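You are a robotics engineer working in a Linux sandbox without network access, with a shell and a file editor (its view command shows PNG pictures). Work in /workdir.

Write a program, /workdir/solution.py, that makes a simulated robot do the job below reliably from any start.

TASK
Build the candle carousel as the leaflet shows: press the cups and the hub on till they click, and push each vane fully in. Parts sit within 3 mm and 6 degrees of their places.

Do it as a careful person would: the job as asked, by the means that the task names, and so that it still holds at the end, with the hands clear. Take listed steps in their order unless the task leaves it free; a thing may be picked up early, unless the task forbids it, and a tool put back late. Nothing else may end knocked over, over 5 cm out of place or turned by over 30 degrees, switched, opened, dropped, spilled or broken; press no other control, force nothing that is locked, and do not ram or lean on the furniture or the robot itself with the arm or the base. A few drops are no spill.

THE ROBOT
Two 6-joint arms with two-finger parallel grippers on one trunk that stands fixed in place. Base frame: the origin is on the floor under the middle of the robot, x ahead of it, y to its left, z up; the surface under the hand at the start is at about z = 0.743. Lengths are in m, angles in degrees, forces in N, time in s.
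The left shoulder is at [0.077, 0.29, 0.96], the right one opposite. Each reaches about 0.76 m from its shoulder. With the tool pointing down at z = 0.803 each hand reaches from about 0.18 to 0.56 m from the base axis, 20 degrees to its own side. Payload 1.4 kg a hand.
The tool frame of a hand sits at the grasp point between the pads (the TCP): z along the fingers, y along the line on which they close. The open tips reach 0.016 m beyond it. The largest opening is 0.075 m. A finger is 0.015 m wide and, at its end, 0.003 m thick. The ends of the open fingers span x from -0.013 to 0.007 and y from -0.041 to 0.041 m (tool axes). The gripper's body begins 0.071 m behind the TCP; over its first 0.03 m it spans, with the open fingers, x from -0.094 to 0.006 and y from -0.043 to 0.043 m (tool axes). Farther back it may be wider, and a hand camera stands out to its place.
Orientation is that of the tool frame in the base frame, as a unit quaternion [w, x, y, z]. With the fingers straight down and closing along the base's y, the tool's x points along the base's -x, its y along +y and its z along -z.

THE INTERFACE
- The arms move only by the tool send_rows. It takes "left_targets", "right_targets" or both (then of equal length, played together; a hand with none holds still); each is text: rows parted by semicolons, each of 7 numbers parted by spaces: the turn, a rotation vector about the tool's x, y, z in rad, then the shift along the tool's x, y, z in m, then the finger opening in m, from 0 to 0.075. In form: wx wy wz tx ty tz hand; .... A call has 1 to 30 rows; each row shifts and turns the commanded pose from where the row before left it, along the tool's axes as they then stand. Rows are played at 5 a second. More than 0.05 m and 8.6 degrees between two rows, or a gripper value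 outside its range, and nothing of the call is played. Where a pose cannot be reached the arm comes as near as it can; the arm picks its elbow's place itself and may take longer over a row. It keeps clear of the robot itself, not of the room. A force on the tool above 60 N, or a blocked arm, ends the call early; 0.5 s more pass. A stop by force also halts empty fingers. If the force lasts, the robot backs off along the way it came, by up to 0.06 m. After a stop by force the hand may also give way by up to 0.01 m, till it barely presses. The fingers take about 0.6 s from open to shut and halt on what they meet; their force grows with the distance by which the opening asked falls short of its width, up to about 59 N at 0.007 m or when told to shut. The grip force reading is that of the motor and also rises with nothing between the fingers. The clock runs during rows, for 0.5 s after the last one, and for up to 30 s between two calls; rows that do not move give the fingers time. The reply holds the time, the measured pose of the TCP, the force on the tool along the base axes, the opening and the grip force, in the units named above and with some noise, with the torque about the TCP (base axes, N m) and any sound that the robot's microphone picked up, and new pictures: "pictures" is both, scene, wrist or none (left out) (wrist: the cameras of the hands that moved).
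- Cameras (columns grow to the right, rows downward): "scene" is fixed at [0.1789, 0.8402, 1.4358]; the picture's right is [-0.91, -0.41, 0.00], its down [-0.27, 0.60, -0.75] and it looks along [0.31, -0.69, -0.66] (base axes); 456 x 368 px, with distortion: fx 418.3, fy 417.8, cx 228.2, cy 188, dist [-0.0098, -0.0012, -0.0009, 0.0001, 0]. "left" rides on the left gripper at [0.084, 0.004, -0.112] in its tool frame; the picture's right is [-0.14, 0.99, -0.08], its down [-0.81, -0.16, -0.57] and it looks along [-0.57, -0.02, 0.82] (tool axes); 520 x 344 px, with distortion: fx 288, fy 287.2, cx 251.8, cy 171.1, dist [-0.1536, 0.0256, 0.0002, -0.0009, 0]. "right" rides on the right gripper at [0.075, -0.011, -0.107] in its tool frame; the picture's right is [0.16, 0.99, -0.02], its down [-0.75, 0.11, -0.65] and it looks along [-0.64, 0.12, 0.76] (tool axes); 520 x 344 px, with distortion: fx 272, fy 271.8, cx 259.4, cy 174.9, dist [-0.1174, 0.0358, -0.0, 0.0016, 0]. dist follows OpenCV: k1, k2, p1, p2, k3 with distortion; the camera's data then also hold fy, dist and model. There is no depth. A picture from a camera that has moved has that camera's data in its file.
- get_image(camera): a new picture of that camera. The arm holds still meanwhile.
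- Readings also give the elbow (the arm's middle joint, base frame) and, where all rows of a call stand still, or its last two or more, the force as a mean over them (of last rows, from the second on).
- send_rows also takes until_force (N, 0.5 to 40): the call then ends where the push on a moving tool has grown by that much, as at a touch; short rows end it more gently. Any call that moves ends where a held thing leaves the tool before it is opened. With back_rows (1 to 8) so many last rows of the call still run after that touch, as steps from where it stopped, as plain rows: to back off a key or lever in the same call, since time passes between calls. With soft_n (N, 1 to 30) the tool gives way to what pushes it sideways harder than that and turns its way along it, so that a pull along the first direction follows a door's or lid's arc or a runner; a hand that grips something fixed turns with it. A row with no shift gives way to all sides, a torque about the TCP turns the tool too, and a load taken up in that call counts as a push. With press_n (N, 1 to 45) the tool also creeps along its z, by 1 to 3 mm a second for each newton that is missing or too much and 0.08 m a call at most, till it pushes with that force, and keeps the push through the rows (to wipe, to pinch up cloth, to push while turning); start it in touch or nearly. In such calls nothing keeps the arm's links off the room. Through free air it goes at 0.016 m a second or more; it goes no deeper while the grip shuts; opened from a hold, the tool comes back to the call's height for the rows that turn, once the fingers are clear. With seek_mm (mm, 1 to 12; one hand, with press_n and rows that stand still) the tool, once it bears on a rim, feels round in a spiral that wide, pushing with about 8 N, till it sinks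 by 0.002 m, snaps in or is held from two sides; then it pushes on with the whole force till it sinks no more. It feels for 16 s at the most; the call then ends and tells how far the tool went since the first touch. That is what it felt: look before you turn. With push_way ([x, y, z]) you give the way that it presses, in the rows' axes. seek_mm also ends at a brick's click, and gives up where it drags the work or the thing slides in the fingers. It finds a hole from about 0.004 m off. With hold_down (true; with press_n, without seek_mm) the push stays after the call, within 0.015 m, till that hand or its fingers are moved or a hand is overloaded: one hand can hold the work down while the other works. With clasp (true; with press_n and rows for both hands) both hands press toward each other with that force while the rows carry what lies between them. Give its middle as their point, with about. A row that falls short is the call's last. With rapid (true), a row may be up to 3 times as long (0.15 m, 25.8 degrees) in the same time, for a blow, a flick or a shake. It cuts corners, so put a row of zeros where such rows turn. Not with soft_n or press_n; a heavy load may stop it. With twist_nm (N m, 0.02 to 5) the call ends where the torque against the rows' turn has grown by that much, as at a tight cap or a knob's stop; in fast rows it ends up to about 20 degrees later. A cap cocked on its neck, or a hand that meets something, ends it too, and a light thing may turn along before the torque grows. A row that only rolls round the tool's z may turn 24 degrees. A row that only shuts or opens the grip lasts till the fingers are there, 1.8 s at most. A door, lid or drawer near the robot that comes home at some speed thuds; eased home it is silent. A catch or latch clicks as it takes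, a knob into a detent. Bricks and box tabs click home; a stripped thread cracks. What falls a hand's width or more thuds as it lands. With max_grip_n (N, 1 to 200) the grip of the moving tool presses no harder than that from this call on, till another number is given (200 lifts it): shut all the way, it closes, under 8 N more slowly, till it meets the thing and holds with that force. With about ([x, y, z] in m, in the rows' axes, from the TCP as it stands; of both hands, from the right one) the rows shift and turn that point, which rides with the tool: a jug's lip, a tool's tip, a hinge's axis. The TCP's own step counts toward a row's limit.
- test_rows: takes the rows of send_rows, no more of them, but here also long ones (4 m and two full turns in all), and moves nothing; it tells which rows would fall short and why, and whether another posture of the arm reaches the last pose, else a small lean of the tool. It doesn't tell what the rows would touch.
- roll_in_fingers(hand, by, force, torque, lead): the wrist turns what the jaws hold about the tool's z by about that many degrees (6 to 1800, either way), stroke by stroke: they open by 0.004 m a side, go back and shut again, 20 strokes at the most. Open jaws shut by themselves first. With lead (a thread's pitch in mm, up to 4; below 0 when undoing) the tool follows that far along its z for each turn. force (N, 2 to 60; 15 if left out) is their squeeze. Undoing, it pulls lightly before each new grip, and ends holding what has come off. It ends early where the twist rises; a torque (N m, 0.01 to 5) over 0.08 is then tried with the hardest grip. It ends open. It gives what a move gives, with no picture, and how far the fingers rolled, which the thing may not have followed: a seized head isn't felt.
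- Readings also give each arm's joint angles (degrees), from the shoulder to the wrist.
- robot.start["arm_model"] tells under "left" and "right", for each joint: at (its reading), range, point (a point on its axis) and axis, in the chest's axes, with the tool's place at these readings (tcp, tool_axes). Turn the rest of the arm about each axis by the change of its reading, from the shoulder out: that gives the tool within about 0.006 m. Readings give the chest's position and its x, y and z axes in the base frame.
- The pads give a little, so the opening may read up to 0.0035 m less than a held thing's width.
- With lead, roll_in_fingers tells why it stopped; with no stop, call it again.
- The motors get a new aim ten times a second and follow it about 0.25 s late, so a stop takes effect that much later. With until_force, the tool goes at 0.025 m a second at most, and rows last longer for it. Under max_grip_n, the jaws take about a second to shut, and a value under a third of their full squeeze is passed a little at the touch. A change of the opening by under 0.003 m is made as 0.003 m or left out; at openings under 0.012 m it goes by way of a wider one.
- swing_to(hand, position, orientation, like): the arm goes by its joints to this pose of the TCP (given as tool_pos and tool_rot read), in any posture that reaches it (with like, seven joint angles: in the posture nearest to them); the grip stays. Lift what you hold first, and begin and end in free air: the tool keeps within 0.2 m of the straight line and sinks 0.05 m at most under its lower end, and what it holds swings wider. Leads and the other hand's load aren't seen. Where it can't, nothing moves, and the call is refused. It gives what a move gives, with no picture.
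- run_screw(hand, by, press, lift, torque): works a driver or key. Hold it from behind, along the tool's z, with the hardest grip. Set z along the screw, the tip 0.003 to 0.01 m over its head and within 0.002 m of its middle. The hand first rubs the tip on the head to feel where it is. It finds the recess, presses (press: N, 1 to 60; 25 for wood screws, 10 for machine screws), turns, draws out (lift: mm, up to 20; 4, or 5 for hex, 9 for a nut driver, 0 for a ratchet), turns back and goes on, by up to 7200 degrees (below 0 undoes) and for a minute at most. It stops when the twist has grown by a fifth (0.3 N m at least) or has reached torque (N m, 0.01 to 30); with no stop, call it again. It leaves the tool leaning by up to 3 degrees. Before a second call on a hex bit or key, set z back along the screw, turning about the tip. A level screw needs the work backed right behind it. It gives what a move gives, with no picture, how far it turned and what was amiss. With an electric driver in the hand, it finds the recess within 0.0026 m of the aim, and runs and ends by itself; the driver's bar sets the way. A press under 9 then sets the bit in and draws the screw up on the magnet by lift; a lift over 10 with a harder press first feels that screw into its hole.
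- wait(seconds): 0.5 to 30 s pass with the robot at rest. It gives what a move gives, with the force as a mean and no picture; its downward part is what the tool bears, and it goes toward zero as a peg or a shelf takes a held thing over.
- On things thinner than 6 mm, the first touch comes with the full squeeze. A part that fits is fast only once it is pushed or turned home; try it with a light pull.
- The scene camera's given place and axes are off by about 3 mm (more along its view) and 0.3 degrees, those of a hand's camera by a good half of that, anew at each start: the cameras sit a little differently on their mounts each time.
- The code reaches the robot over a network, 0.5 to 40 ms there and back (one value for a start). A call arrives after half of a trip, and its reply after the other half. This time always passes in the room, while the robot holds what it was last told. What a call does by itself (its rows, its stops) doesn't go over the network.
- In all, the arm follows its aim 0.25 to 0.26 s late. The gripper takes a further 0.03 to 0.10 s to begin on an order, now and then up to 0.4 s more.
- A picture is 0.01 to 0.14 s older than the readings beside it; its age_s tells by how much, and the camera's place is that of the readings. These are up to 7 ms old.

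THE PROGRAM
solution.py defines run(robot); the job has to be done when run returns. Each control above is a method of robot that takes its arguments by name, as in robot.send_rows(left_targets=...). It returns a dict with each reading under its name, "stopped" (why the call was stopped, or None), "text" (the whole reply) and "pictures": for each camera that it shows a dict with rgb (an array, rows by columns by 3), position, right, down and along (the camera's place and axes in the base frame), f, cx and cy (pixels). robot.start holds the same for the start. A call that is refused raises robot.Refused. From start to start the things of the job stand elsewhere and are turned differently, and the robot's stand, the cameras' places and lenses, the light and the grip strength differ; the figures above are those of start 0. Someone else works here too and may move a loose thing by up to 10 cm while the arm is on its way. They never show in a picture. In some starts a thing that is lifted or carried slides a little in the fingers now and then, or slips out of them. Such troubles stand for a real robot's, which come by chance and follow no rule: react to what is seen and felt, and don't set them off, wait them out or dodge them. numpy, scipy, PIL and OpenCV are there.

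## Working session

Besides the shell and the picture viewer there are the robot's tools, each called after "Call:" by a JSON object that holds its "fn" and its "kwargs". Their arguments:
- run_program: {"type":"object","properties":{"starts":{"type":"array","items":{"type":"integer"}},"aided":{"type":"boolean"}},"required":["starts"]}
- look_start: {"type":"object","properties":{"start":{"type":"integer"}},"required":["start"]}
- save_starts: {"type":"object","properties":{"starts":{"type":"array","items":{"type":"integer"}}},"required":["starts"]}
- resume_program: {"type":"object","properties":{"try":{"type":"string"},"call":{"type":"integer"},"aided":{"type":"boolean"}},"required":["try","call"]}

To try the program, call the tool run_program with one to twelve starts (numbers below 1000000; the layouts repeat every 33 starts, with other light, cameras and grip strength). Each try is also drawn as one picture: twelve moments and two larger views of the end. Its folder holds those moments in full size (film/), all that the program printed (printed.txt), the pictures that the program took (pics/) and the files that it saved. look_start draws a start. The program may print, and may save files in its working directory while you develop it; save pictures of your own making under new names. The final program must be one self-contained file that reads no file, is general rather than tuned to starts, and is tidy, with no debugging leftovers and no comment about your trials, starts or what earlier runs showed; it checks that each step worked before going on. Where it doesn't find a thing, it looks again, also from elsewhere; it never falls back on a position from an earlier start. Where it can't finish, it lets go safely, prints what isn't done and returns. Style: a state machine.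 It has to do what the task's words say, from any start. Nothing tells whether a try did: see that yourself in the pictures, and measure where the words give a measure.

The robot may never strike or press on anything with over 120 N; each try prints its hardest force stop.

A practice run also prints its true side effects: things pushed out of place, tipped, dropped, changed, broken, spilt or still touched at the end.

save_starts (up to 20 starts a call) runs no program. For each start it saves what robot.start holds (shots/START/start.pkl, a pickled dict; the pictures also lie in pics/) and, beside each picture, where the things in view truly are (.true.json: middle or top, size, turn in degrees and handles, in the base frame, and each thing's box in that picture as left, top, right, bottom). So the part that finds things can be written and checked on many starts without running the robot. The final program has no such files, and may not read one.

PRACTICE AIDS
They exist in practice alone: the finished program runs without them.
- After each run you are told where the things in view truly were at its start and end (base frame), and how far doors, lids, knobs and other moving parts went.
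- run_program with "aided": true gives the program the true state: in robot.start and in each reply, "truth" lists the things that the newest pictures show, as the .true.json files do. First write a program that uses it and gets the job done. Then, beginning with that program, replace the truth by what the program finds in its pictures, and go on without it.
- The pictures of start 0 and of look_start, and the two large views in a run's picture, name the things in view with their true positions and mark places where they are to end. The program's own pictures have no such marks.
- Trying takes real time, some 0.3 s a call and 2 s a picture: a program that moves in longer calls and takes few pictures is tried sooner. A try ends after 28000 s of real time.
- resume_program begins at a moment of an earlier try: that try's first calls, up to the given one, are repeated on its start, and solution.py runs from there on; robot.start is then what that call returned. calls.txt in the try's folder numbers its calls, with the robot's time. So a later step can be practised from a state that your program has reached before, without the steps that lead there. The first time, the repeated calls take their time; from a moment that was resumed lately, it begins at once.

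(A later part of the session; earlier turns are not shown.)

```bash
cd /workdir && cat src/i_task.py
```

```text
# ---------------------------------------------------------------------------
# The state machine. Each state is a method that returns the next state.
# ---------------------------------------------------------------------------

PATIENCE = 10
MOST_JOBS = 110
MOST_TOURS = 4
MOST_AUDITS = 3
LIGHT_PUSH = 1.5


class Builder:
    def __init__(self, robot):
        self.bench = Bench(robot)
        self.planner = Planner(self.bench)
        self.job, self.arm, self.part = None, None, None
        self.seat, self.spin, self.watched, self.caught = None, None, [], False
        self.setbacks, self.jobs, self.misses, self.tours, self.audits = 0, 0, 0, 0, 0
        self.slack, self.proud = [], []

    def run(self):
        state = self.survey
        while state:
            try:
                state = state()
            except Setback as setback:
                print(f"Setback in '{state.__name__}': {setback}")
                self.setbacks += 1
                state = None if state == self.finish else self.recover if self.setbacks < PATIENCE + 3 else self.finish
        undone = [f"{count} x {kind} not fitted" for kind, count in self.bench.undone().items()]
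        undone += [f"a {part.kind} is not fully home" for part in self.proud]
        print(f"Not done: {', '.join(undone)}." if undone else "The carousel is built.")

    def go_on(self):
        return self.carry if self.arm and self.arm.held else self.choose

    # Looking and choosing

    def survey(self):
        bench = self.bench
        self.tours += 1
        if self.tours > MOST_TOURS:
            self.setbacks, bench.unseen_height = max(self.setbacks, PATIENCE), 0.0
            return self.go_on()
        overview = Overview(bench.tour(8 * DEG * (self.tours > 1)))
        if bench.foot:
            bench.find_foot(overview)
        else:
            bench.get_bearings(overview)
        if not bench.foot or bench.foot in bench.astray():
            return self.survey
        for kind, fitting in FITTINGS.items():
            while len(bench.all(kind)) < fitting.count and bench.trace(kind, overview):
                pass
        bench.unseen_height = 0.0
        return self.go_on()

    def search(self):
        """Find a part that is not where it was, with the hands kept above it wherever it may be."""
        bench, part, views = self.bench, self.bench.astray()[0], []
        place = np.array([*part.middle()[:2], bench.table])
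        bench.unseen_height = np.ptp(np.concatenate([member.skin() for member in part.family()])[:, 2])
        if part is bench.foot:
            self.planner.site = None
        else:
            bench.parts.remove(part)
        for arm in bench.arms:
            bench.rise(arm, max(bench.table + bench.unseen_height + 0.05 - arm.tool[2, 3], 0))
        for arm in bench.nearest_arms(place):
            views += bench.look_around(arm, place, 0.3, (60, 60, 60))
            overview = Overview(views, place[:2] - 0.25, place[:2] + 0.25)
            bench.miss(part)
            if bench.find_foot(overview) if part is bench.foot else bench.trace(part.kind, overview):
                bench.unseen_height = 0.0
                return self.search if bench.astray() else self.go_on()
        return self.survey

    def choose(self):
        bench = self.bench
        kind = bench.next_kind()
        self.jobs += 1
        if self.jobs > MOST_JOBS or self.setbacks >= PATIENCE:
            return self.finish
        if bench.astray():
            return self.search
        if not kind and not self.slack:
            return self.audit
        self.planner.whim = min(0.3 * self.setbacks, 1.0)
        self.job = self.planner.prod(self.slack) if self.slack else None
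        if not self.job and not bench.loose(kind):
            return self.survey if kind else self.finish
        self.job = self.job or self.planner.next_job(kind)
        if not self.job:
            bench.miss(bench.loose(kind)[0])
            raise Setback(f"no way to fit a {kind}")
        self.arm, self.part = self.job.arm, self.job.part
        self.seat, self.misses, self.watched = self.job.goal if self.job.manner == "carry" else None, 0, []
        return self.prod if self.job.manner == "prod" else self.approach

    # Taking and moving a part

    def approach(self):
        bench, arm, part, grip = self.bench, self.arm, self.part, self.job.grip
        bench.rest(arm.other)
        arm.spread()
        views = bench.look_at(arm, (part.pose @ grip.tool)[:3, 3], distance=0.22) if not part.seat else []
        bench.confirm(part, views, 4)
        arm.opening = grip.opening
        bench.move(arm, part.pose @ grip.tool @ BACK)
        views.append(bench.look(arm))
        bench.confirm(part, views, 3)
        arm.glide(part.pose @ grip.tool @ between(np.eye(4), BACK, 0.4))
        views.append(arm.look())
        bench.confirm(part, views, 2)
        arm.settle(part.pose @ grip.tool)
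        return {"rake": self.rake, "twirl": self.twirl}.get(self.job.manner, self.grasp)

    def grasp(self):
        arm, part = self.arm, self.part
        if self.job.grip.sink:
            arm.glide(nudged(part.pose @ self.job.grip.tool, -self.job.grip.sink * EZ), 2 * MM)
        arm.shut(self.job.grip.squeeze)
        self.take()
        return self.lift if self.job.manner == "carry" else self.slide

    def take(self):
        """Make sure that the fingers have closed on the part."""
        arm, part = self.arm, self.part
        if not -5.5 * MM < arm.width - self.job.grip.width < 4 * MM or self.empty():
            self.bench.miss(part)
            raise Setback(f"the fingers closed to {arm.width / MM:.0f} mm, which does not suit the {part.kind}")
        arm.held, arm.hold = part, inverse(arm.tool) @ part.pose

    def empty(self):
        return self.arm.width < 0.3 * self.job.grip.width

    def slide(self):
        arm = self.arm
        arm.follow(arm.calibration.posture(line(self.part.pose, self.job.goal, 6 * MM) @ inverse(arm.hold))[0])
        arm.settle(self.job.goal @ inverse(arm.hold), 2 * MM, 3)
        return self.release

    def twirl(self):
        """Turn the spindle by a light and brief grip, since fitted vanes creep outward while it is touched."""
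        arm = self.arm
        arm.shut(LIGHT_SQUEEZE, 1)
        self.take()
        arm.follow(arm.calibration.posture(line(self.part.pose, self.job.goal, 20 * MM)[1:] @ inverse(arm.hold))[0])
        return self.release

    def rake(self):
        stroke, end = self.job.goal
        goal = nudged(self.arm.tool, stroke + HOOK_ROOM * unit(stroke))
        self.arm.glide(nudged(goal, 8 * MM * unit(stroke)), 5 * MM)
        self.part.pose = end
        return self.release

    def prod(self):
        """Push vanes home. Any touch shakes the others outward while it lasts, so the touches are few and brief."""
        for prods in self.job.goal:
            self.bench.rest(prods[0].arm.other)
            leads = []
            for arm, vane, start, stroke in prods:
                arm.opening = 0.0
                self.bench.move(arm, start @ BACK)
                arm.settle(start, 2 * MM)
                leads.append(arm.leads(arm.calibration.posture(pose([stroke, stroke, stroke + 15 * MM * vane.seat.outward]) @ start)[0]))
            prods[0].arm.drive(*leads)
            for arm, vane, _, _ in prods:
                vane.pose = vane.seat.pose
                self.slack.remove(vane)
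                self.withdraw(arm)
        return self.choose if self.slack else self.audit

    def lift(self):
        self.arm.glide(nudged(self.arm.tool, 20 * MM * EZ), 6 * MM)
        self.bench.rise(self.arm, 0.07)
        return self.carry

    def check_hold(self, views):
        """See how the part sits in the fingers; it may have slid or turned between the pads."""
        arm, part = self.arm, self.part
        if self.empty():
            raise Setback(f"the {part.kind} has left the fingers")
        trials = []
        for shift, doubt in ((0, 2), (0, 6), (-18, 6), (-36, 6)):
            trial = Part(part.kind, nudged(part.pose, shift * MM * EZ), part.scale)
            ways = freedoms((doubt, 1.5, doubt), (1.5, doubt, 1.5), axes=arm.tool[:3, :3])
            trials.append((0.04 * len(trials) - fit({trial: ways}, views, self.bench.besides(part))[0], trial))
        part.pose = cheapest(trials).pose
        arm.hold = inverse(arm.tool) @ part.pose

    def carry(self):
        bench, arm, part = self.bench, self.arm, self.part
        self.check_hold([bench.look(arm)])
        bench.rest(arm.other)
        space, grips = bench.space(arm), [self.job.grip._replace(tool=inverse(arm.hold), cost=0)]
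        cost, _, self.spin = seating(space, self.seat, grips)
        if cost >= NEVER or self.misses > 3 or self.setbacks >= PATIENCE:
            self.seat, self.spin = self.planner.way_down(space, grips)
            self.setbacks += 1
        else:
            bench.check()
        bench.move(arm, self.over_seat(self.seat.depth + HOVER))
        return self.sight if self.seat.base else self.set_down

    def set_down(self):
        self.check_hold([self.arm.look()])
        self.arm.settle(self.over_seat(10 * MM), 2 * MM)
        self.arm.glide(self.over_seat(-3 * MM), 2 * MM)
        return self.release

    # Fitting it

    def over_seat(self, out):
        """The tool's pose with the part this far out of its seat."""
        return nudged(self.seat.pose @ self.spin, out * self.seat.outward) @ inverse(self.arm.hold)

    def way_left(self):
        """How far the part is out of its seat. Under a push the arm gives more than its motors tell."""
        return self.seat.way_left(self.part) + GIVE * self.arm.pushing

    def sight(self):
        bench, arm, base = self.bench, self.arm, self.seat.base
        views = [bench.look(arm)]
        bench.check()
        self.caught, arm.claims = False, [arm.calibration.posture(self.over_seat(0))[0]]
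        try:
            watching = bench.look_at(arm.other, self.seat.entrance, views + self.watched[-1:], 0.17, 25 * DEG)
        finally:
            arm.claims = []
        self.watched += watching
        views += watching
        self.check_hold(views)
        if base.kind == "hub" or self.part.kind == "fir":
            follow_turn(base, views, bench.besides(base))
        if fit({base: freedoms((3, 3, 2), (0, 0, 2))}, views, bench.besides(base), 1.5 * MM)[0] < 0.3:
            bench.miss(base)
        bench.check()
        return self.align

    def measure(self, base_doubt, doubt):
        """Fit the part and its base to the pictures of both hands. Tells how well the part shows."""
        arm, part, base = self.arm, self.part, self.seat.base
        views = [arm.look()] + ([arm.other.look()] if self.watched else [])
        ways = {base: freedoms((base_doubt, base_doubt, 1), (0, 0, 0.3 if base.kind == "foot" else base_doubt)),
                part: freedoms([doubt] * 3, [doubt] * 3)}
        scores = fit(ways, views, self.bench.parts + self.bench.arms, 1.5 * MM)
        arm.hold = inverse(arm.tool) @ part.pose if arm.held else arm.hold
        return scores[1]

    def align(self):
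        for clearance in (12, 5, 4, 4):
            self.arm.settle(self.over_seat(self.seat.depth + clearance * MM), (0.6 + 0.1 * clearance) * MM, 3)
            expected = self.part.place - self.seat.mouth
            if self.measure(1.5, 1.5) < 0.25:
                raise Setback(f"the {self.part.kind} does not show over its seat")
            if clearance < 10 and length(self.part.place - self.seat.mouth - expected) < 1.2 * MM:
                break
        self.arm.settle(self.over_seat(self.seat.depth + 3 * MM), 0.6 * MM)
        self.arm.sounds = ""
        return self.insert

    def sway(self):
        """How far the part follows when it is drawn from side to side under a light push."""
        aside, places = ring(self.arm.bearing(self.part.place) + 90 * DEG), []
        for shifts in ((3, 6, 8), (5, 2, -1, -4, -6, -8), (0, 0)):
            self.arm.rub(self.over_seat(self.seat.depth), -LIGHT_PUSH * EZ, np.outer(shifts, aside * MM))
            places.append(self.part.place @ aside)
        return places[0] - places[1]

    def rub(self):
        shifts = strokes(5 * MM, 20, 0) if self.part.kind == "vane" else strokes(8.5 * MM, 50, 0.15)
        self.arm.rub(self.over_seat(self.way_left()), -LIGHT_PUSH * self.seat.outward, shifts @ self.seat.axes)

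    def has_caught(self):
        """A cup hardly sinks before it clicks, but its stud keeps it from swaying. The hub gives way to a vane that has not gone in."""
        if self.part.kind == "cup":
            return self.sway() < 9 * MM
        if self.part.kind == "vane":
            self.measure(3, 0.5)
        return self.way_left() < self.seat.depth - 4 * MM

    def insert(self):
        """Bring the part into the mouth of its seat, rubbing it about if it comes to stand on the rim."""
        for rubbing in (False, True):
            if rubbing:
                self.rub()
            self.arm.glide(self.over_seat(max(self.seat.depth - (8 + 3 * rubbing) * MM, -2 * MM * rubbing)), 1.5 * MM)
            self.caught = self.has_caught()
            if self.caught:
                return self.slide_in if self.part.kind == "vane" else self.lower
        return self.back_out

    def slide_in(self):
        self.arm.glide(self.over_seat(-3 * MM), 2 * MM)
        self.measure(3, 0.5)
        if self.way_left() > 5 * MM:
            self.rub()
            self.measure(3, 0.5)
        if self.way_left() > 10 * MM:
            return self.back_out
        self.arm.glide(self.over_seat(self.way_left() + MM), 1.5 * MM)
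        return self.release

    def lower(self):
        arm, part = self.arm, self.part
        part.pose = nudged(part.pose, (self.seat.mouth - part.place) * (1, 1, 0))
        arm.hold = inverse(arm.tool) @ part.pose
        out = self.way_left()
        while out > 0 and self.way_left() < out + 3 * MM:
            out = max(out - 6 * MM, 0)
            arm.glide(self.over_seat(out), 2 * MM)
        return self.press

    def is_home(self):
        if FITTINGS[self.part.kind].clicks:
            return "snap" in self.arm.sounds or "click" in self.arm.sounds
        return self.way_left() < 3.4 * MM

    def work_in(self, force):
        """Push on the part, and rock it if that is not enough. Tells how far it went."""
        arm, before = self.arm, self.way_left()
        steady = min(force, arm.lasting_push(arm.posture))
        surge = np.interp(range(10), (3, 5, 6, 8), (steady, force, force, steady))
        for forces, rocking in (([steady] * 3, 0), (surge, 0.3 if force > 7 else 0.15), ([steady] * 2, 0)):
            arm.push(self.over_seat(max(self.way_left(), 0)), forces, rocking)
            if self.is_home() and not rocking:
                break
        return before - self.way_left()

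    def press(self):
        if FITTINGS[self.part.kind].clicks:
            self.watched = []
            self.bench.rest(self.arm.other)
        for force in (5, 12, 20, 28, 35, 42, 48, 54) if FITTINGS[self.part.kind].clicks else (4, 7, 12, 18):
            while self.work_in(force) > 4 * MM and not self.is_home():
                pass
            if self.is_home():
                self.arm.ease()
                return self.release
        self.arm.ease()
        return self.back_out

    def base_clings(self, rise):
        """Whether a light base has come along with the part that was raised off it."""
        base = self.seat.base
        trial, views = Part(base.kind, base.pose, base.scale), [self.arm.look()]
        for doubt in (0.4 * rise / MM, 1.5):
            share = fit({trial: freedoms((3, 3, doubt), (doubt / 3, doubt / 3, 1))}, views, self.bench.besides(base))[0]
        return share > 0.4 and (trial.seats[base.seats.index(self.seat)].mouth - self.seat.mouth)[2] > rise / 2

    def back_out(self):
        """Draw the part out for a new try, unless it sits on its pin and only has to be pressed again."""
        arm, seat, clicks = self.arm, self.seat, FITTINGS[self.seat.kind].clicks
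        print(f"The {self.part.kind} did not go home; trying again.")
        self.misses += 1
        if clicks and self.caught and (self.is_home() or self.misses % 3 and self.has_caught()):
            return self.press
        if clicks and self.way_left() < seat.depth + 3 * MM:
            start = arm.tool
            arm.glide(nudged(start, (seat.depth + 7 * MM) * EZ), 1.5 * MM)
            self.caught = self.base_clings(arm.tool[2, 3] - start[2, 3])
            if self.caught:
                arm.glide(start, 1.5 * MM)
                return self.lower if self.misses < PATIENCE else self.finish
        self.caught = False
        arm.glide(nudged(arm.tool, (seat.depth + HOVER - self.way_left()) * seat.outward), 2 * MM)
        return self.sight if self.misses < 4 else self.carry

    def release(self):
        self.let_go(self.arm)
        return self.inspect if self.seat and self.seat.base else self.review

    def let_go(self, arm):
        arm.held = None
        if arm.opening == 0 and arm.width > 2 * MM:
            arm.fingers(arm.width + min(self.job.grip.room + MM, 14 * MM))
        self.withdraw(arm)

    def withdraw(self, arm):
        for share in (1, 0.6, 0.3):
            away = arm.tool @ between(np.eye(4), BACK, share)
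            if arm.reaches(away, 0):
                arm.glide(away, 6 * MM)
                return

    # Checking

    def review(self):
        """See where a part has come to stand that was set down, slid or turned."""
        bench, arm, part = self.bench, self.arm, self.part
        if self.seat:
            part.pose, part.shifts = self.seat.pose @ self.spin, part.shifts + 1
        views = [arm.look()]
        arm.spread()
        views += bench.look_at(arm, part.middle(), views, 0.22, 35 * DEG)
        follow_turn(part, views, bench.parts)
        bench.confirm(part, views, 4)
        return self.choose

    def inspect(self):
        """See whether the part has stayed in its seat with the fingers off it."""
        bench, part, seat = self.bench, self.part, self.seat
        if part.kind != "vane":
            part.pose = seat.pose @ self.spin
        if self.measure(2.5, 2.5) < 0.3 and not FITTINGS[part.kind].clicks:
            bench.confirm(part, bench.look_around(self.arm, part.middle(), 0.2, (50, 35)), 3)
        elif self.way_left() > 4 * MM and part.kind in ("candle", "spindle", "fir"):
            if self.misses < 4:
                return self.regrip
            self.proud.append(part)
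        part.seat, seat.part, part.pose = seat, part, seat.pose @ self.spin
        self.setbacks, self.tours, self.audits = 0, 1, 0
        print(f"A {part.kind} is fitted.")
        return self.audit if part.kind == "vane" else self.roll_call if bench.next_kind() == "hub" else self.choose

    def regrip(self):
        arm = self.arm
        arm.settle(self.part.pose @ inverse(arm.hold))
        arm.shut(self.job.grip.squeeze)
        arm.held = self.part
        return self.back_out

    def audit(self):
        """Look the fan over. Its vanes sit loosely, and work on the others shakes them outward, so at the end all are pushed home again."""
        bench, hub = self.bench, self.bench.all("hub")[0]
        views = [view for arm in bench.arms for view in bench.look_around(arm, hub.place - 0.03 * EZ, 0.3, (70, 35))]
        follow_turn(hub, views, bench.parts)
        for vane in hub.riders():
            if follow_creep(vane, views, bench.parts) < 0.3:
                bench.unseat(vane)
        ways = {vane: freedoms((2, 1, 1), (1, 1, 1), axes=vane.pose[:3, :3]) for vane in hub.riders()}
        fit({hub: freedoms((2, 2, 1.5), (0.5, 0.5, 1)), **ways}, views, bench.parts)
        self.slack = [vane for vane in ways if vane.seat.way_left(vane) > (9 if bench.undone() else 3.8) * MM]
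        self.proud = [part for part in self.proud if part.kind != "vane"] + self.slack
        self.audits += 1
        if self.audits > MOST_AUDITS:
            self.slack = []
        elif not bench.undone() and (self.slack or self.audits == 1):
            self.slack = list(ways)
        bench.check()
        return self.choose if bench.undone() or self.slack else self.roll_call

    def roll_call(self):
        """Make sure that the candles and firs still stand in their seats, before the fan is built over them and after."""
        bench, foot = self.bench, self.bench.foot
        views = [view for arm in bench.arms for view in bench.look_around(arm, foot.place + 0.06 * EZ, 0.3, (35, 35))]
        hubs = [(hub, hub.pose) for hub in bench.all("hub")]
        fit({foot: freedoms((8, 8, 1), (0, 0, 4))}, views, bench.besides(foot))
        follow_turn(bench.all("spindle")[0], views, bench.parts)
        for hub, at in hubs:
            hub.pose = at
        for part in bench.all("candle") + bench.all("fir"):
            trial, showing = Part(part.kind, part.pose, part.scale), bench.showing(part, views)
            if showing and fit({trial: freedoms((3, 3, 1), (1, 1, 1))}, showing, bench.besides(part))[0] < 0.3:
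                bench.unseat(part)
        bench.check()
        return self.choose if bench.undone() else self.finish

    # Setbacks and the end

    def recover(self):
        bench, arm = self.bench, self.arm
        for each in bench.arms:
            each.relax()
        if arm and arm.held and self.empty():
            bench.miss(arm.held)
            arm.held = None
        if arm and arm.held and self.seat:
            if self.seat.base and length(self.part.place - self.seat.mouth) < self.seat.depth + 15 * MM:
                return self.back_out
            self.misses += 1
            bench.rise(arm, HOVER)
        elif arm:
            self.arm = None
            self.let_go(arm)
        return self.survey if not bench.foot else self.search if bench.astray() else self.go_on()

    def finish(self):
        for arm in self.bench.arms:
            if arm.held:
                arm.relax()
                self.bench.rise(arm, min(self.bench.table + 7 * MM - arm.held.skin()[:, 2].min(), 0))
                self.let_go(arm)
        for arm in self.bench.arms:
            self.bench.rest(arm)


def run(robot):
    Builder(robot).run()
```

```bash
cd /workdir && cat src/h_jobs.py
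```

```text
# ---------------------------------------------------------------------------
# Choosing the next job. Costs are rough measures of risk; 1 is about one more grip.
# ---------------------------------------------------------------------------

FULL_SQUEEZE, TAPER_SQUEEZE, LIGHT_SQUEEZE = 200, 15, 5
Job = namedtuple("Job", "manner arm part grip goal")
Prod = namedtuple("Prod", "arm vane start stroke")


class Grip(namedtuple("Grip", "tool width cost squeeze room sink", defaults=[FULL_SQUEEZE, 18 * MM, 0.0])):
    """A way to hold a part. The tool's pose is in the part's frame; from there it may sink onto the support."""

    @property
    def opening(self):
        return self.width + self.room


# For each round part: the fingertips' height and reach past the axis, the width there (all in mm), a cost, and the
# squeeze. Tapered parts shoot out of a hard grip.
GRIP_PLACES = {
    "foot": [(32, 6, 5.4, 0, FULL_SQUEEZE)],
    "cup": [(18.5, 2, 23, 0, FULL_SQUEEZE)],
    "candle": [(26, 7, 18, 0, FULL_SQUEEZE), (48, 3, 18, 0.6, FULL_SQUEEZE)],
    "spindle": [(130, 8, 18, 0, FULL_SQUEEZE)],
    "fir": [(9, 3, 29, 0, FULL_SQUEEZE), (26.5, 3, 24.2, 1.5, TAPER_SQUEEZE), (39.5, 3, 17, 2.0, TAPER_SQUEEZE)],
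    "hub": [(31.5, 3, 22, 0, FULL_SQUEEZE)],
}
PITCHES = np.array([-55, -40, -25, 5, 13, 21, 29, 37, 45, 52, 58, 63, 68]) * DEG
# The height and the width at which a fallen part is taken from any side.
WAISTS = {"cup": (13.5, 36), "candle": (42, 18), "spindle": (110, 18), "fir": (17, 29), "hub": (39, 22)}
SPINS = turn(EZ, np.arange(24) * 15 * DEG)
SHUT_TIPS = np.concatenate([HAND_PIECES[0].skin(MM) * (1, way, 1) for way in (1, -1)])
FINGER_FACES = [((-9, 0, 7), (-24, 0, 19)), ((6.6, 0, 7), (24, 0, -1)), ((-1, 4, 7), (0, 24, 4)), ((-1, -4, 7), (0, -24, 4))]
BACK = pose(-45 * MM * EZ)
HOVER = 32 * MM
HOOK_ROOM = 4.5 * MM
FIRM_PUSH = 46
NEVER = 99.0
REGRIP = 2.5


def corner_grips(scale, yaw):
    """Grips across a vane where it is widest, the hand looking toward the heading yaw."""
    return [Grip(hand_pose(np.array((86 * scale, 0, 3 + 3 * abs(lean))) * MM, yaw, lean) @ pose(np.array((-2.5 - 4 * lean, 0, -16)) * MM),
                 43.5 * scale * MM, 4 * (lean - 8 * DEG) ** 2 - 1.3, room=9 * MM, sink=8 * MM) for lean in np.arange(-16, 33, 8) * DEG]


def grips_of(kind, scale):
    """The grips with which a part can be fitted."""
    if kind == "vane":
        return corner_grips(scale, np.pi)
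    return [Grip(hand_pose(EZ * (height * scale + past * np.cos(pitch) + 4 * abs(np.sin(pitch))) * MM, 0, pitch)
                 @ pose((-3 * MM, 0, (past - 16) * MM)), width * scale * MM, cost + abs(pitch - 30 * DEG) / (100 * DEG), squeeze)
            for height, past, width, cost, squeeze in GRIP_PLACES[kind] for pitch in PITCHES]


def spare_grips(part):
    """Further grips, for moving a part that lies awkwardly."""
    if part.kind == "vane":
        return corner_grips(part.scale, 0)
    height, width = np.multiply(WAISTS[part.kind], part.scale * MM)
    return [Grip(hand_pose(height * EZ, 0, pitch) @ pose((-2 * MM, 0, -12 * MM)), width, REGRIP, room=12 * MM)
            for pitch in np.arange(-180, 180, 8) * DEG if part.fallen and abs(abs(pitch) - tilt_of(part.pose)) < 55 * DEG]


def hooks_of(vane, pull):
    """The ways to set the fingertips behind a vane's long edge, each with the pose into which it turns the vane.

    Both tips side by side set that edge square to the pull; shut and sideways they reach farther.
    """
    side, hooks = -np.sign(vane.pose[:3, 1] @ pull), []
    edge = pose(np.array((74, 19.4 * side, 0)) * vane.scale * MM, EZ * side * 102.3 * DEG)
    square = pose((vane.pose @ edge)[:3, 3], EZ * heading(-pull))
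    for pitch, roll in itertools.product(np.arange(20, 61, 5) * DEG, (0, -90 * DEG, 90 * DEG)):
        tool = hand_pose((0, 14 * MM * side, -6 * MM), 0, pitch, roll) @ pose(-FINGER_TIP[0] + 4.5 * MM * EX * bool(roll))
        points = carry(tool, SHUT_TIPS)
        tool = square @ nudged(tool, (HOOK_ROOM - points[abs(points[:, 2]) < 2 * MM, 0].min()) * EX)
        hooks.append((Grip(inverse(vane.pose) @ tool, 0.0, pitch + abs(roll), room=24 * MM * (not roll)),
                      vane.pose if roll else square @ inverse(edge)))
    return hooks


def prods_of(vane):
    """Poses that set a face of the shut fingers before the outer end of a fitted vane, their costs, and the stroke that pushes it in.

    A drooping vane jams unless its end is lifted on the way.
    """
    seat, run_up = vane.seat, max(vane.seat.way_left(vane), 0) + 9 * MM
    way = 0.5 * EZ - seat.outward
    start = pose(carry(seat.pose, 0.1 * vane.scale * EX) - 3 * MM * EZ - run_up * way, EZ * heading(seat.outward)) @ turn(EY, 4 * DEG)
    rolls, tools = np.arange(-75, 46, 15) * DEG, []
    for point, normal in FINGER_FACES:
        face, across = pose(np.multiply(point, MM)), unit(np.cross(EZ, normal))
        face[:3, :3] = np.c_[-unit(np.array(normal)), across, unit(np.cross(across, normal))]
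        tools.append(start @ turn(EX, -rolls) @ inverse(face))
    return np.concatenate(tools), np.tile((rolls + 0.2) ** 2, len(tools)), (run_up + 7 * MM) * way


def clear_of_each_other(prods):
    (centres, radii), (others, sizes) = (prod.arm.balls_at(prod.arm.calibration.posture(prod.start)[0]) for prod in prods)
    return (length(centres[:, None] - others) - radii[:, None] - sizes).min() > ARM_GAP + 35 * MM


def fewest_touches(vanes, touches):
    """The cheapest choice among touches, each a cost and one or two prods, that serves the vanes as far as they can be reached."""
    if not vanes:
        return 0, []
    cost, rest = fewest_touches(vanes[1:], touches)
    choices = [(cost + 15, rest)]
    for extra, prods in touches:
        served = {prod.vane for prod in prods}
        if vanes[0] in served and served <= set(vanes):
            cost, rest = fewest_touches([vane for vane in vanes if vane not in served], touches)
            choices.append((cost + extra + 3, [prods] + rest))
    return min(choices, key=lambda choice: choice[0])


def easiest(space, tools, costs, way_out, to_see=None, pressing=False, limit=NEVER):
    """Of tool poses to work in, come to and leave again: the cost and the number of the best."""
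    arm = space.arm
    postures, margins = zip(*(arm.calibration.posture(poses) for poses in (tools, tools @ BACK, pose(way_out) @ tools)))
    postures, margin = np.array(postures), np.min(margins, 0)
    costs = costs + (postures[0, :, 4:] ** 2) @ (0.5, 0.1) + np.clip(1 - margin / (10 * DEG), 0, 1) + NEVER * (margin < 1.5 * DEG)
    if pressing:
        costs = costs + (np.maximum(FIRM_PUSH - arm.lasting_push(postures[0]), 0) / 12) ** 2
    least, best = NEVER, 0
    for number in np.argsort(costs):
        if costs[number] >= min(least, limit):
            break
        gap = space.gaps(postures[:, number], 10 * MM).min()
        cost = costs[number] + (10 * MM - gap) / (4 * MM) + NEVER * (gap < 2 * MM)
        if cost < least and to_see is not None:
            cost += space.hidden(to_see, tools[number])
        if pressing and cost < least:
            posture = postures[0, number]
            cost += 3 * (not space.allows(posture - arm.calibration.values[0] + np.outer((10, 22, 34, FIRM_PUSH), arm.bend(posture))))
        if cost < least:
            least, best = cost, number
    return least, best


def spins_of(kind):
    return SPINS[:1] if kind == "vane" else SPINS


def seating(space, seat, grips, limit=NEVER):
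    """The best of the grips for bringing a part onto a seat: cost, grip, and the part's turn on the seat."""
    grips, spins = [grip for grip in grips if grip.cost < NEVER] or grips, spins_of(seat.kind)
    tools = np.concatenate([nudged(seat.pose, 3 * MM * EZ * (not seat.base)) @ spins @ grip.tool for grip in grips])
    shut = ROOT_SKIN[ROOT_SKIN[:, 2] < -20 * MM] + EY * min(grip.width for grip in grips) / 2
    space.load(max(grip.opening for grip in grips)).add(np.r_[shut, shut * (1, -1, 1)])
    cost, number = easiest(space, tools, np.repeat([grip.cost for grip in grips], len(spins)), seat.outward * (seat.depth + HOVER),
                           seat.entrance, bool(seat.base) and FITTINGS[seat.kind].clicks, limit)
    return cost, grips[number // len(spins)], spins[number % len(spins)]


def cheapest(options):
    cost, choice = min(options, key=lambda option: option[0], default=(NEVER, None))
    return choice if cost < NEVER else None


class Planner:
    def __init__(self, bench):
        self.bench, self.site, self.whim = bench, None, 0.0

    def varied(self, grips):
        """After setbacks the costs are shaken, so that the same thing is not tried again and again."""
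        return [grip._replace(cost=grip.cost + self.whim * self.bench.random.random()) for grip in grips]

    def pickings(self, arm, part, at=None, without=(), spare=()):
        """Each grip, turned round the part as suits the arm best, with the cost of taking the part that way."""
        space, spins, found = self.bench.space(arm, [part, *without], True), spins_of(part.kind), []
        for grip in self.varied([*grips_of(part.kind, part.scale), *spare]):
            tools = (part.pose if at is None else at) @ spins @ grip.tool
            cost, number = easiest(space.load(grip.opening), tools, grip.cost + 2 * abs(tools[:, 2, 1]), 20 * MM * EZ)
            found.append(grip._replace(tool=spins[number] @ grip.tool, cost=cost))
        return found

    def choose_site(self):
        """Where the foot should stand: near both arms, clear of the vanes, with few parts in its way there."""
        bench, foot = self.bench, self.bench.foot
        small = bench.loose("cup", "candle", "spindle", "fir", "hub")
        sites = np.r_[[foot.place[:2]], grid((0.36, -0.25), (0.7, 0.2), 0.01)]
        paths = np.linspace(foot.place[:2], sites, 12)
        fixed = cKDTree(bench.points([*foot.family(), *small])[:, :2]).query(paths)[0]
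        costs = NEVER * ((bench.inside(sites) < 0.07) | (fixed.min(0) < min(0.125 * bench.scale, fixed[0, 0] - MM)))
        costs += 0.7 * (length(sites - sites[0]) > 0) + length(sites - sites[0])
        costs += sum(self.obstructs(part, paths) for part in small)
        reaches = np.array([length(sites - shoulder(side)[:2]) for side in SIDES])
        costs += (np.maximum(reaches.min(0) - 0.45, 0) / 0.03) ** 2 + ((np.maximum(reaches - 0.52, 0) / 0.06) ** 2).sum(0)
        for vane in bench.loose("vane"):
            costs += (np.maximum(0.3 - length(sites - vane.middle()[:2]), 0) / 0.04) ** 2
        return sites[costs.argmin()]

    def obstructs(self, part, paths):
        """For each path of the foot, whether it comes closer to the part than is safe."""
        gaps = cKDTree(part.skin()[::4, :2]).query(paths)[0] - 0.112 * self.bench.scale
        return gaps.min(0) < np.minimum(10 * MM, gaps[0] - MM)

    def spots(self, part, near):
        """Free places on the table for a part, with costs; those at a handy distance from the given arms are cheap."""
        bench = self.bench
        places, skin = grid((0.26, -0.5), (0.66, 0.5), 0.01), SKINS[part.kind] - SKINS[part.kind].mean(0)
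        radius = length(skin[:, :2 + part.fallen]).max() * part.scale
        room = cKDTree(bench.points([part])[::3, :2]).query(places)[0] - radius
        lane = np.linspace(bench.foot.place[:2], bench.foot.place[:2] if self.site is None else self.site, 12)
        room = np.minimum(room, cKDTree(lane).query(places)[0] - 0.125 * bench.scale - radius)
        costs = np.maximum(0.06 - room, 0) / 0.03 + NEVER * ((room < 0.015) | (bench.inside(places) < min(radius, 0.04)))
        costs += sum((abs(length(places - shoulder(arm.side)[:2]) - 0.42) / 0.12) ** 2 for arm in near)
        for _ in range(8):
            place = places[costs.argmin()]
            if costs.min() < NEVER:
                yield costs.min(), np.array([*place, bench.table])
            costs = costs + NEVER * (length(places - place) < 0.05)

    def berths(self, part, arm, taker):
        """Seats on the table, with costs. A fallen part that cannot be stood up at once is laid crosswise before the taker."""
        tilts = [tilt for tilt in RESTING_TILTS[part.kind] if tilt * DEG < tilt_of(part.pose) + 25 * DEG or part is arm.held]
        for (cost, place), (stage, tilt) in itertools.product(self.spots(part, {arm, taker}), enumerate(tilts)):
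            for yaw in (100, 140, 180, 220, 260) if part.kind == "vane" else (100, 260) if tilt else (0,):
                at = pose(place, EZ * (taker.bearing(place) + yaw * DEG)) @ resting_pose(part.kind, tilt * DEG, part.scale)
                yield cost + 2 * REGRIP * stage, Seat(part.kind, None, at)

    def way_down(self, space, grips):
        """A berth for the part in the hand, and its turn there. If the hand has no room over the table, it lets go a little above."""
        arm = space.arm
        for drop in (0, 4 * MM, 9 * MM):
            berths = [(extra, Seat(berth.kind, None, nudged(berth.pose, drop * EZ))) for extra, berth in self.berths(arm.held, arm, arm)]
            ways = [(extra, berth, *seating(space, berth, grips)) for extra, berth in berths]
            way = cheapest((extra + cost, (berth, spin)) for extra, berth, cost, _, spin in ways if drop or tilt_of(berth.pose) < DEG)
            if way:
                return way
        raise Setback(f"no place for the {arm.held.kind}")

    def shift(self, part, taker=None):
        """Jobs, with costs, that put the part on a free spot, which the taker reaches if there is one."""
        least = NEVER
        for arm in self.bench.arms:
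            grips, space = self.pickings(arm, part, spare=spare_grips(part)), self.bench.space(arm, [part], True)
            for extra, berth in self.berths(part, arm, taker or arm) if min(grip.cost for grip in grips) < NEVER else ():
                cost, grip, _ = seating(space, berth, grips, least - extra)
                if cost + extra < least:
                    spare = spare_grips(part) if tilt_of(berth.pose) > DEG else ()
                    again = min(grip.cost for grip in self.pickings(taker or arm, part, berth.pose, spare=spare))
                    if again < (NEVER if spare else REGRIP - 1):
                        least = min(least, cost + extra + max(again, 0))
                        yield cost + extra + max(again, 0), Job("carry", arm, part, grip, berth)

    def unblock(self, part):
        """Jobs that take away a neighbour which keeps the hands from the part."""
        for other in self.bench.loose("cup", "candle", "spindle", "fir", "hub"):
            if other is not part and length(other.place - part.place) < 0.25:
                if min(grip.cost for arm in self.bench.arms for grip in self.pickings(arm, part, without=[other])) < NEVER:
                    yield from self.shift(other)

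    def slide(self, part, goal, manner="slide", grips=None, arms=None):
        """Jobs that move the part to the goal without lifting it."""
        path, spins = line(part.pose, goal, 0.03), spins_of(part.kind)
        for arm in arms or self.bench.arms:
            start, way = (self.bench.space(arm, without, True) for without in ([part], part.family()))
            for grip in self.varied(grips or grips_of(part.kind, part.scale)):
                tools = path[:, None] @ spins @ grip.tool
                postures, margins = (np.array(column) for column in zip(*map(arm.calibration.posture, tools)))
                costs = grip.cost + postures[-1, :, 4:] ** 2 @ (0.5, 0.1) + NEVER * (margins.min(0) < 3 * DEG)
                costs += NEVER * ~arm.reaches(tools[-1] @ BACK)
                for number in np.flatnonzero(costs < NEVER):
                    costs[number] += NEVER * (way.load(grip.opening).gaps(postures[1:, number], 6 * MM).min() < 4 * MM)
                cost, number = easiest(start.load(grip.opening), tools[0], costs, 0 * EZ)
                yield cost, Job(manner, arm, part, grip._replace(tool=spins[number] @ grip.tool), goal)

    def spin(self, part, angle):
        """Jobs that turn the part by the angle, or by as much of it as one grip can."""
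        angle /= np.ceil(abs(angle) / (91 * DEG))
        for share in (1, 0.5):
            for cost, job in self.slide(part, part.pose @ turn(EZ, share * angle), "twirl" if part.seat else "slide"):
                yield cost / share + 1 / share, job

    def rake(self, vane, arm):
        """Jobs that draw a vane along the rails to where the arm can take it."""
        frame, first, last = self.bench.rails
        toward = np.sign((shoulder(arm.side) - vane.place) @ frame[:3, 1])
        now = carry(inverse(frame), vane.place)[1]
        others = cKDTree(np.concatenate([part.skin()[::3] for part in self.bench.parts if part is not vane]))
        hooks = [(hook, left) for hook, left in hooks_of(vane, toward * frame[:3, 1]) if arm.reaches(vane.pose @ hook.tool)]
        for distance in np.arange(0.005, toward * ((last if toward > 0 else first) - now) + 0.012, 0.01):
            stroke, again = toward * distance * frame[:3, 1], {}
            for hook, left in hooks:
                end = nudged(left, stroke)
                if (hook.room or 0.02 < distance < 0.06) and others.query(carry(end, SKINS["vane"][::5] * vane.scale))[0].min() > 8 * MM:
                    if hook.room not in again:
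                        again[hook.room] = min(REGRIP + 0.5, *(grip.cost for grip in self.pickings(arm, vane, end)))
                    for cost, job in self.slide(vane, nudged(vane.pose, stroke), "rake", [hook], [arm]):
                        yield cost + 2 * again[hook.room] - 2 * distance, job._replace(goal=(stroke, end))

    def touches(self, vanes):
        """The ways to push one of the vanes in with one hand, or two of them with both hands at once, with costs."""
        singles = []
        for arm in self.bench.arms:
            space = self.bench.space(arm, (), True).load(0)
            for vane in vanes:
                tools, costs, stroke = prods_of(vane)
                costs = costs + self.whim * self.bench.random.random(len(costs)) + NEVER * ~arm.reaches(pose(stroke) @ tools)
                cost, number = easiest(space, tools, costs, 0 * EZ)
                singles += [(cost, Prod(arm, vane, tools[number], stroke))] if cost < NEVER else []
        return [(cost, [prod]) for cost, prod in singles] + [
            (cost + more + 0.5 * one.vane.seat.outward @ two.vane.seat.outward, [one, two])
            for (cost, one), (more, two) in itertools.combinations(singles, 2)
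            if one.arm is not two.arm and one.vane is not two.vane and clear_of_each_other([one, two])]

    def prod(self, vanes):
        """The job that pushes these vanes home, or else one that turns them into better reach."""
        hub, options = vanes[0].seat.base, []
        start = hub.pose
        for angle in np.array([0, 15, -15, 30, 90, -90]) * DEG:
            hub.pose = start @ turn(EZ, angle)
            cost, touches = fewest_touches(vanes, self.touches(vanes))
            hub.pose = start
            if touches and all(cost + REGRIP < least for least, _ in options):
                job = cheapest(self.spin(hub, angle)) if angle else Job("prod", None, hub, None, touches)
                options += [(cost + REGRIP * bool(angle), job)] if job else []
        return cheapest(options)

    def fetch(self, parts, arm):
        """Jobs that bring one of the parts to where the arm can take it well."""
        jobs = [option for part in parts for option in self.shift(part, arm)]
        jobs += [option for part in parts if part.kind == "vane" for option in self.rake(part, arm)]
        return jobs if cheapest(jobs) else [option for part in parts for option in self.unblock(part)]

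    def best_turn(self, table, seats, arm, grips, limit):
        """The cost of seating a part with one of the grips, if below the limit, and the turn that the table needs first."""
        start, least, best = table.pose, NEVER, 0
        for angle in np.outer(np.arange(0, 181, 15), (DEG, -DEG)).ravel()[1:None if FITTINGS[seats[0].kind].count > 1 else 2]:
            effort = bool(angle) + abs(angle) / (180 * DEG)
            if effort + min(grip.cost for grip in grips) < min(least, limit) - 0.2:
                table.pose = start @ turn(EZ, angle)
                space = self.bench.space(arm, (), True)
                cost = effort + min(seating(space, seat, grips, min(least, limit) - effort)[0] for seat in seats)
                if cost < min(least, limit) - 0.2:
                    least, best = cost, angle
        table.pose = start
        return least, best

    def options(self, kind, parts):
        """Costs of the ways to fit one of these parts, each with a function that gives its first job."""
        bench, seats, found, pickings = self.bench, self.bench.free_seats(kind), [], {}
        table = bench.foot if kind == "candle" else seats[0].base
        for arm in bench.arms:
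            space, pickings[arm] = bench.space(arm, (), True), [self.pickings(arm, part) for part in parts]
            for (part, grips), seat in itertools.product(zip(parts, pickings[arm]), seats):
                cost, grip, _ = seating(space, seat, grips)
                found.append((cost, lambda job=Job("carry", arm, part, grip, seat): job))
        for arm in bench.arms:
            grips = [min(alike, key=lambda grip: grip.cost) for alike in zip(*pickings[arm])]
            cost, angle = self.best_turn(table, seats, arm, grips, min(cost for cost, _ in found))
            job = cheapest(self.spin(table, angle)) if angle else None
            found += [(cost, lambda job=job: job)] if job else []
        regrip, limit = REGRIP * (1 + min(part.shifts for part in parts)), min(cost for cost, _ in found)
        handy = [grip._replace(cost=max(grip.cost, 0) + regrip) for grip in grips_of(kind, bench.scale)]
        return found + [(self.best_turn(table, seats, arm, handy, limit)[0], lambda arm=arm: cheapest(self.fetch(parts, arm)))
                        for arm in bench.arms]

    def next_job(self, kind):
        bench, foot = self.bench, self.bench.foot
        if self.site is None:
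            self.site = self.choose_site()
        if bench.loose("spindle") and length(self.site - foot.place[:2]) > 15 * MM:
            lane = np.linspace(foot.place[:2], self.site, 12)
            blocking = [part for part in bench.loose("cup", "candle", "spindle", "fir", "hub") if self.obstructs(part, lane)]
            moves = [option for part in blocking for option in self.shift(part)]
            # On its way the foot is turned, so that a gap between the candles will face the nearer arm.
            toward = min((shoulder(side)[:2] - self.site for side in SIDES), key=length)
            angle = wrap(heading(toward) - heading(foot.pose[:3, 0]) - 45 * DEG, 90 * DEG)
            goal = nudged(foot.pose, [*(self.site - foot.place[:2]), 0], EZ * angle)
            job = cheapest(moves if blocking else self.slide(foot, goal))
            if job:
                return job
        self.site = foot.place[:2]
        groups = [bench.loose(kind)]
        if kind == "vane":
            # The row beside the carousel goes first, before fitted vanes hang over it.
            gaps = [abs((vane.middle() - foot.place) @ bench.rails[0][:3, 0]) for vane in groups[0]]
            groups.insert(0, [vane for vane, gap in zip(groups[0], gaps) if gap < min(gaps) + 0.06])
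        plans = (plan for parts in groups for cost, plan in sorted(self.options(kind, parts), key=lambda option: option[0]) if cost < NEVER)
        return next(filter(None, (plan() for plan in plans)), None)
```

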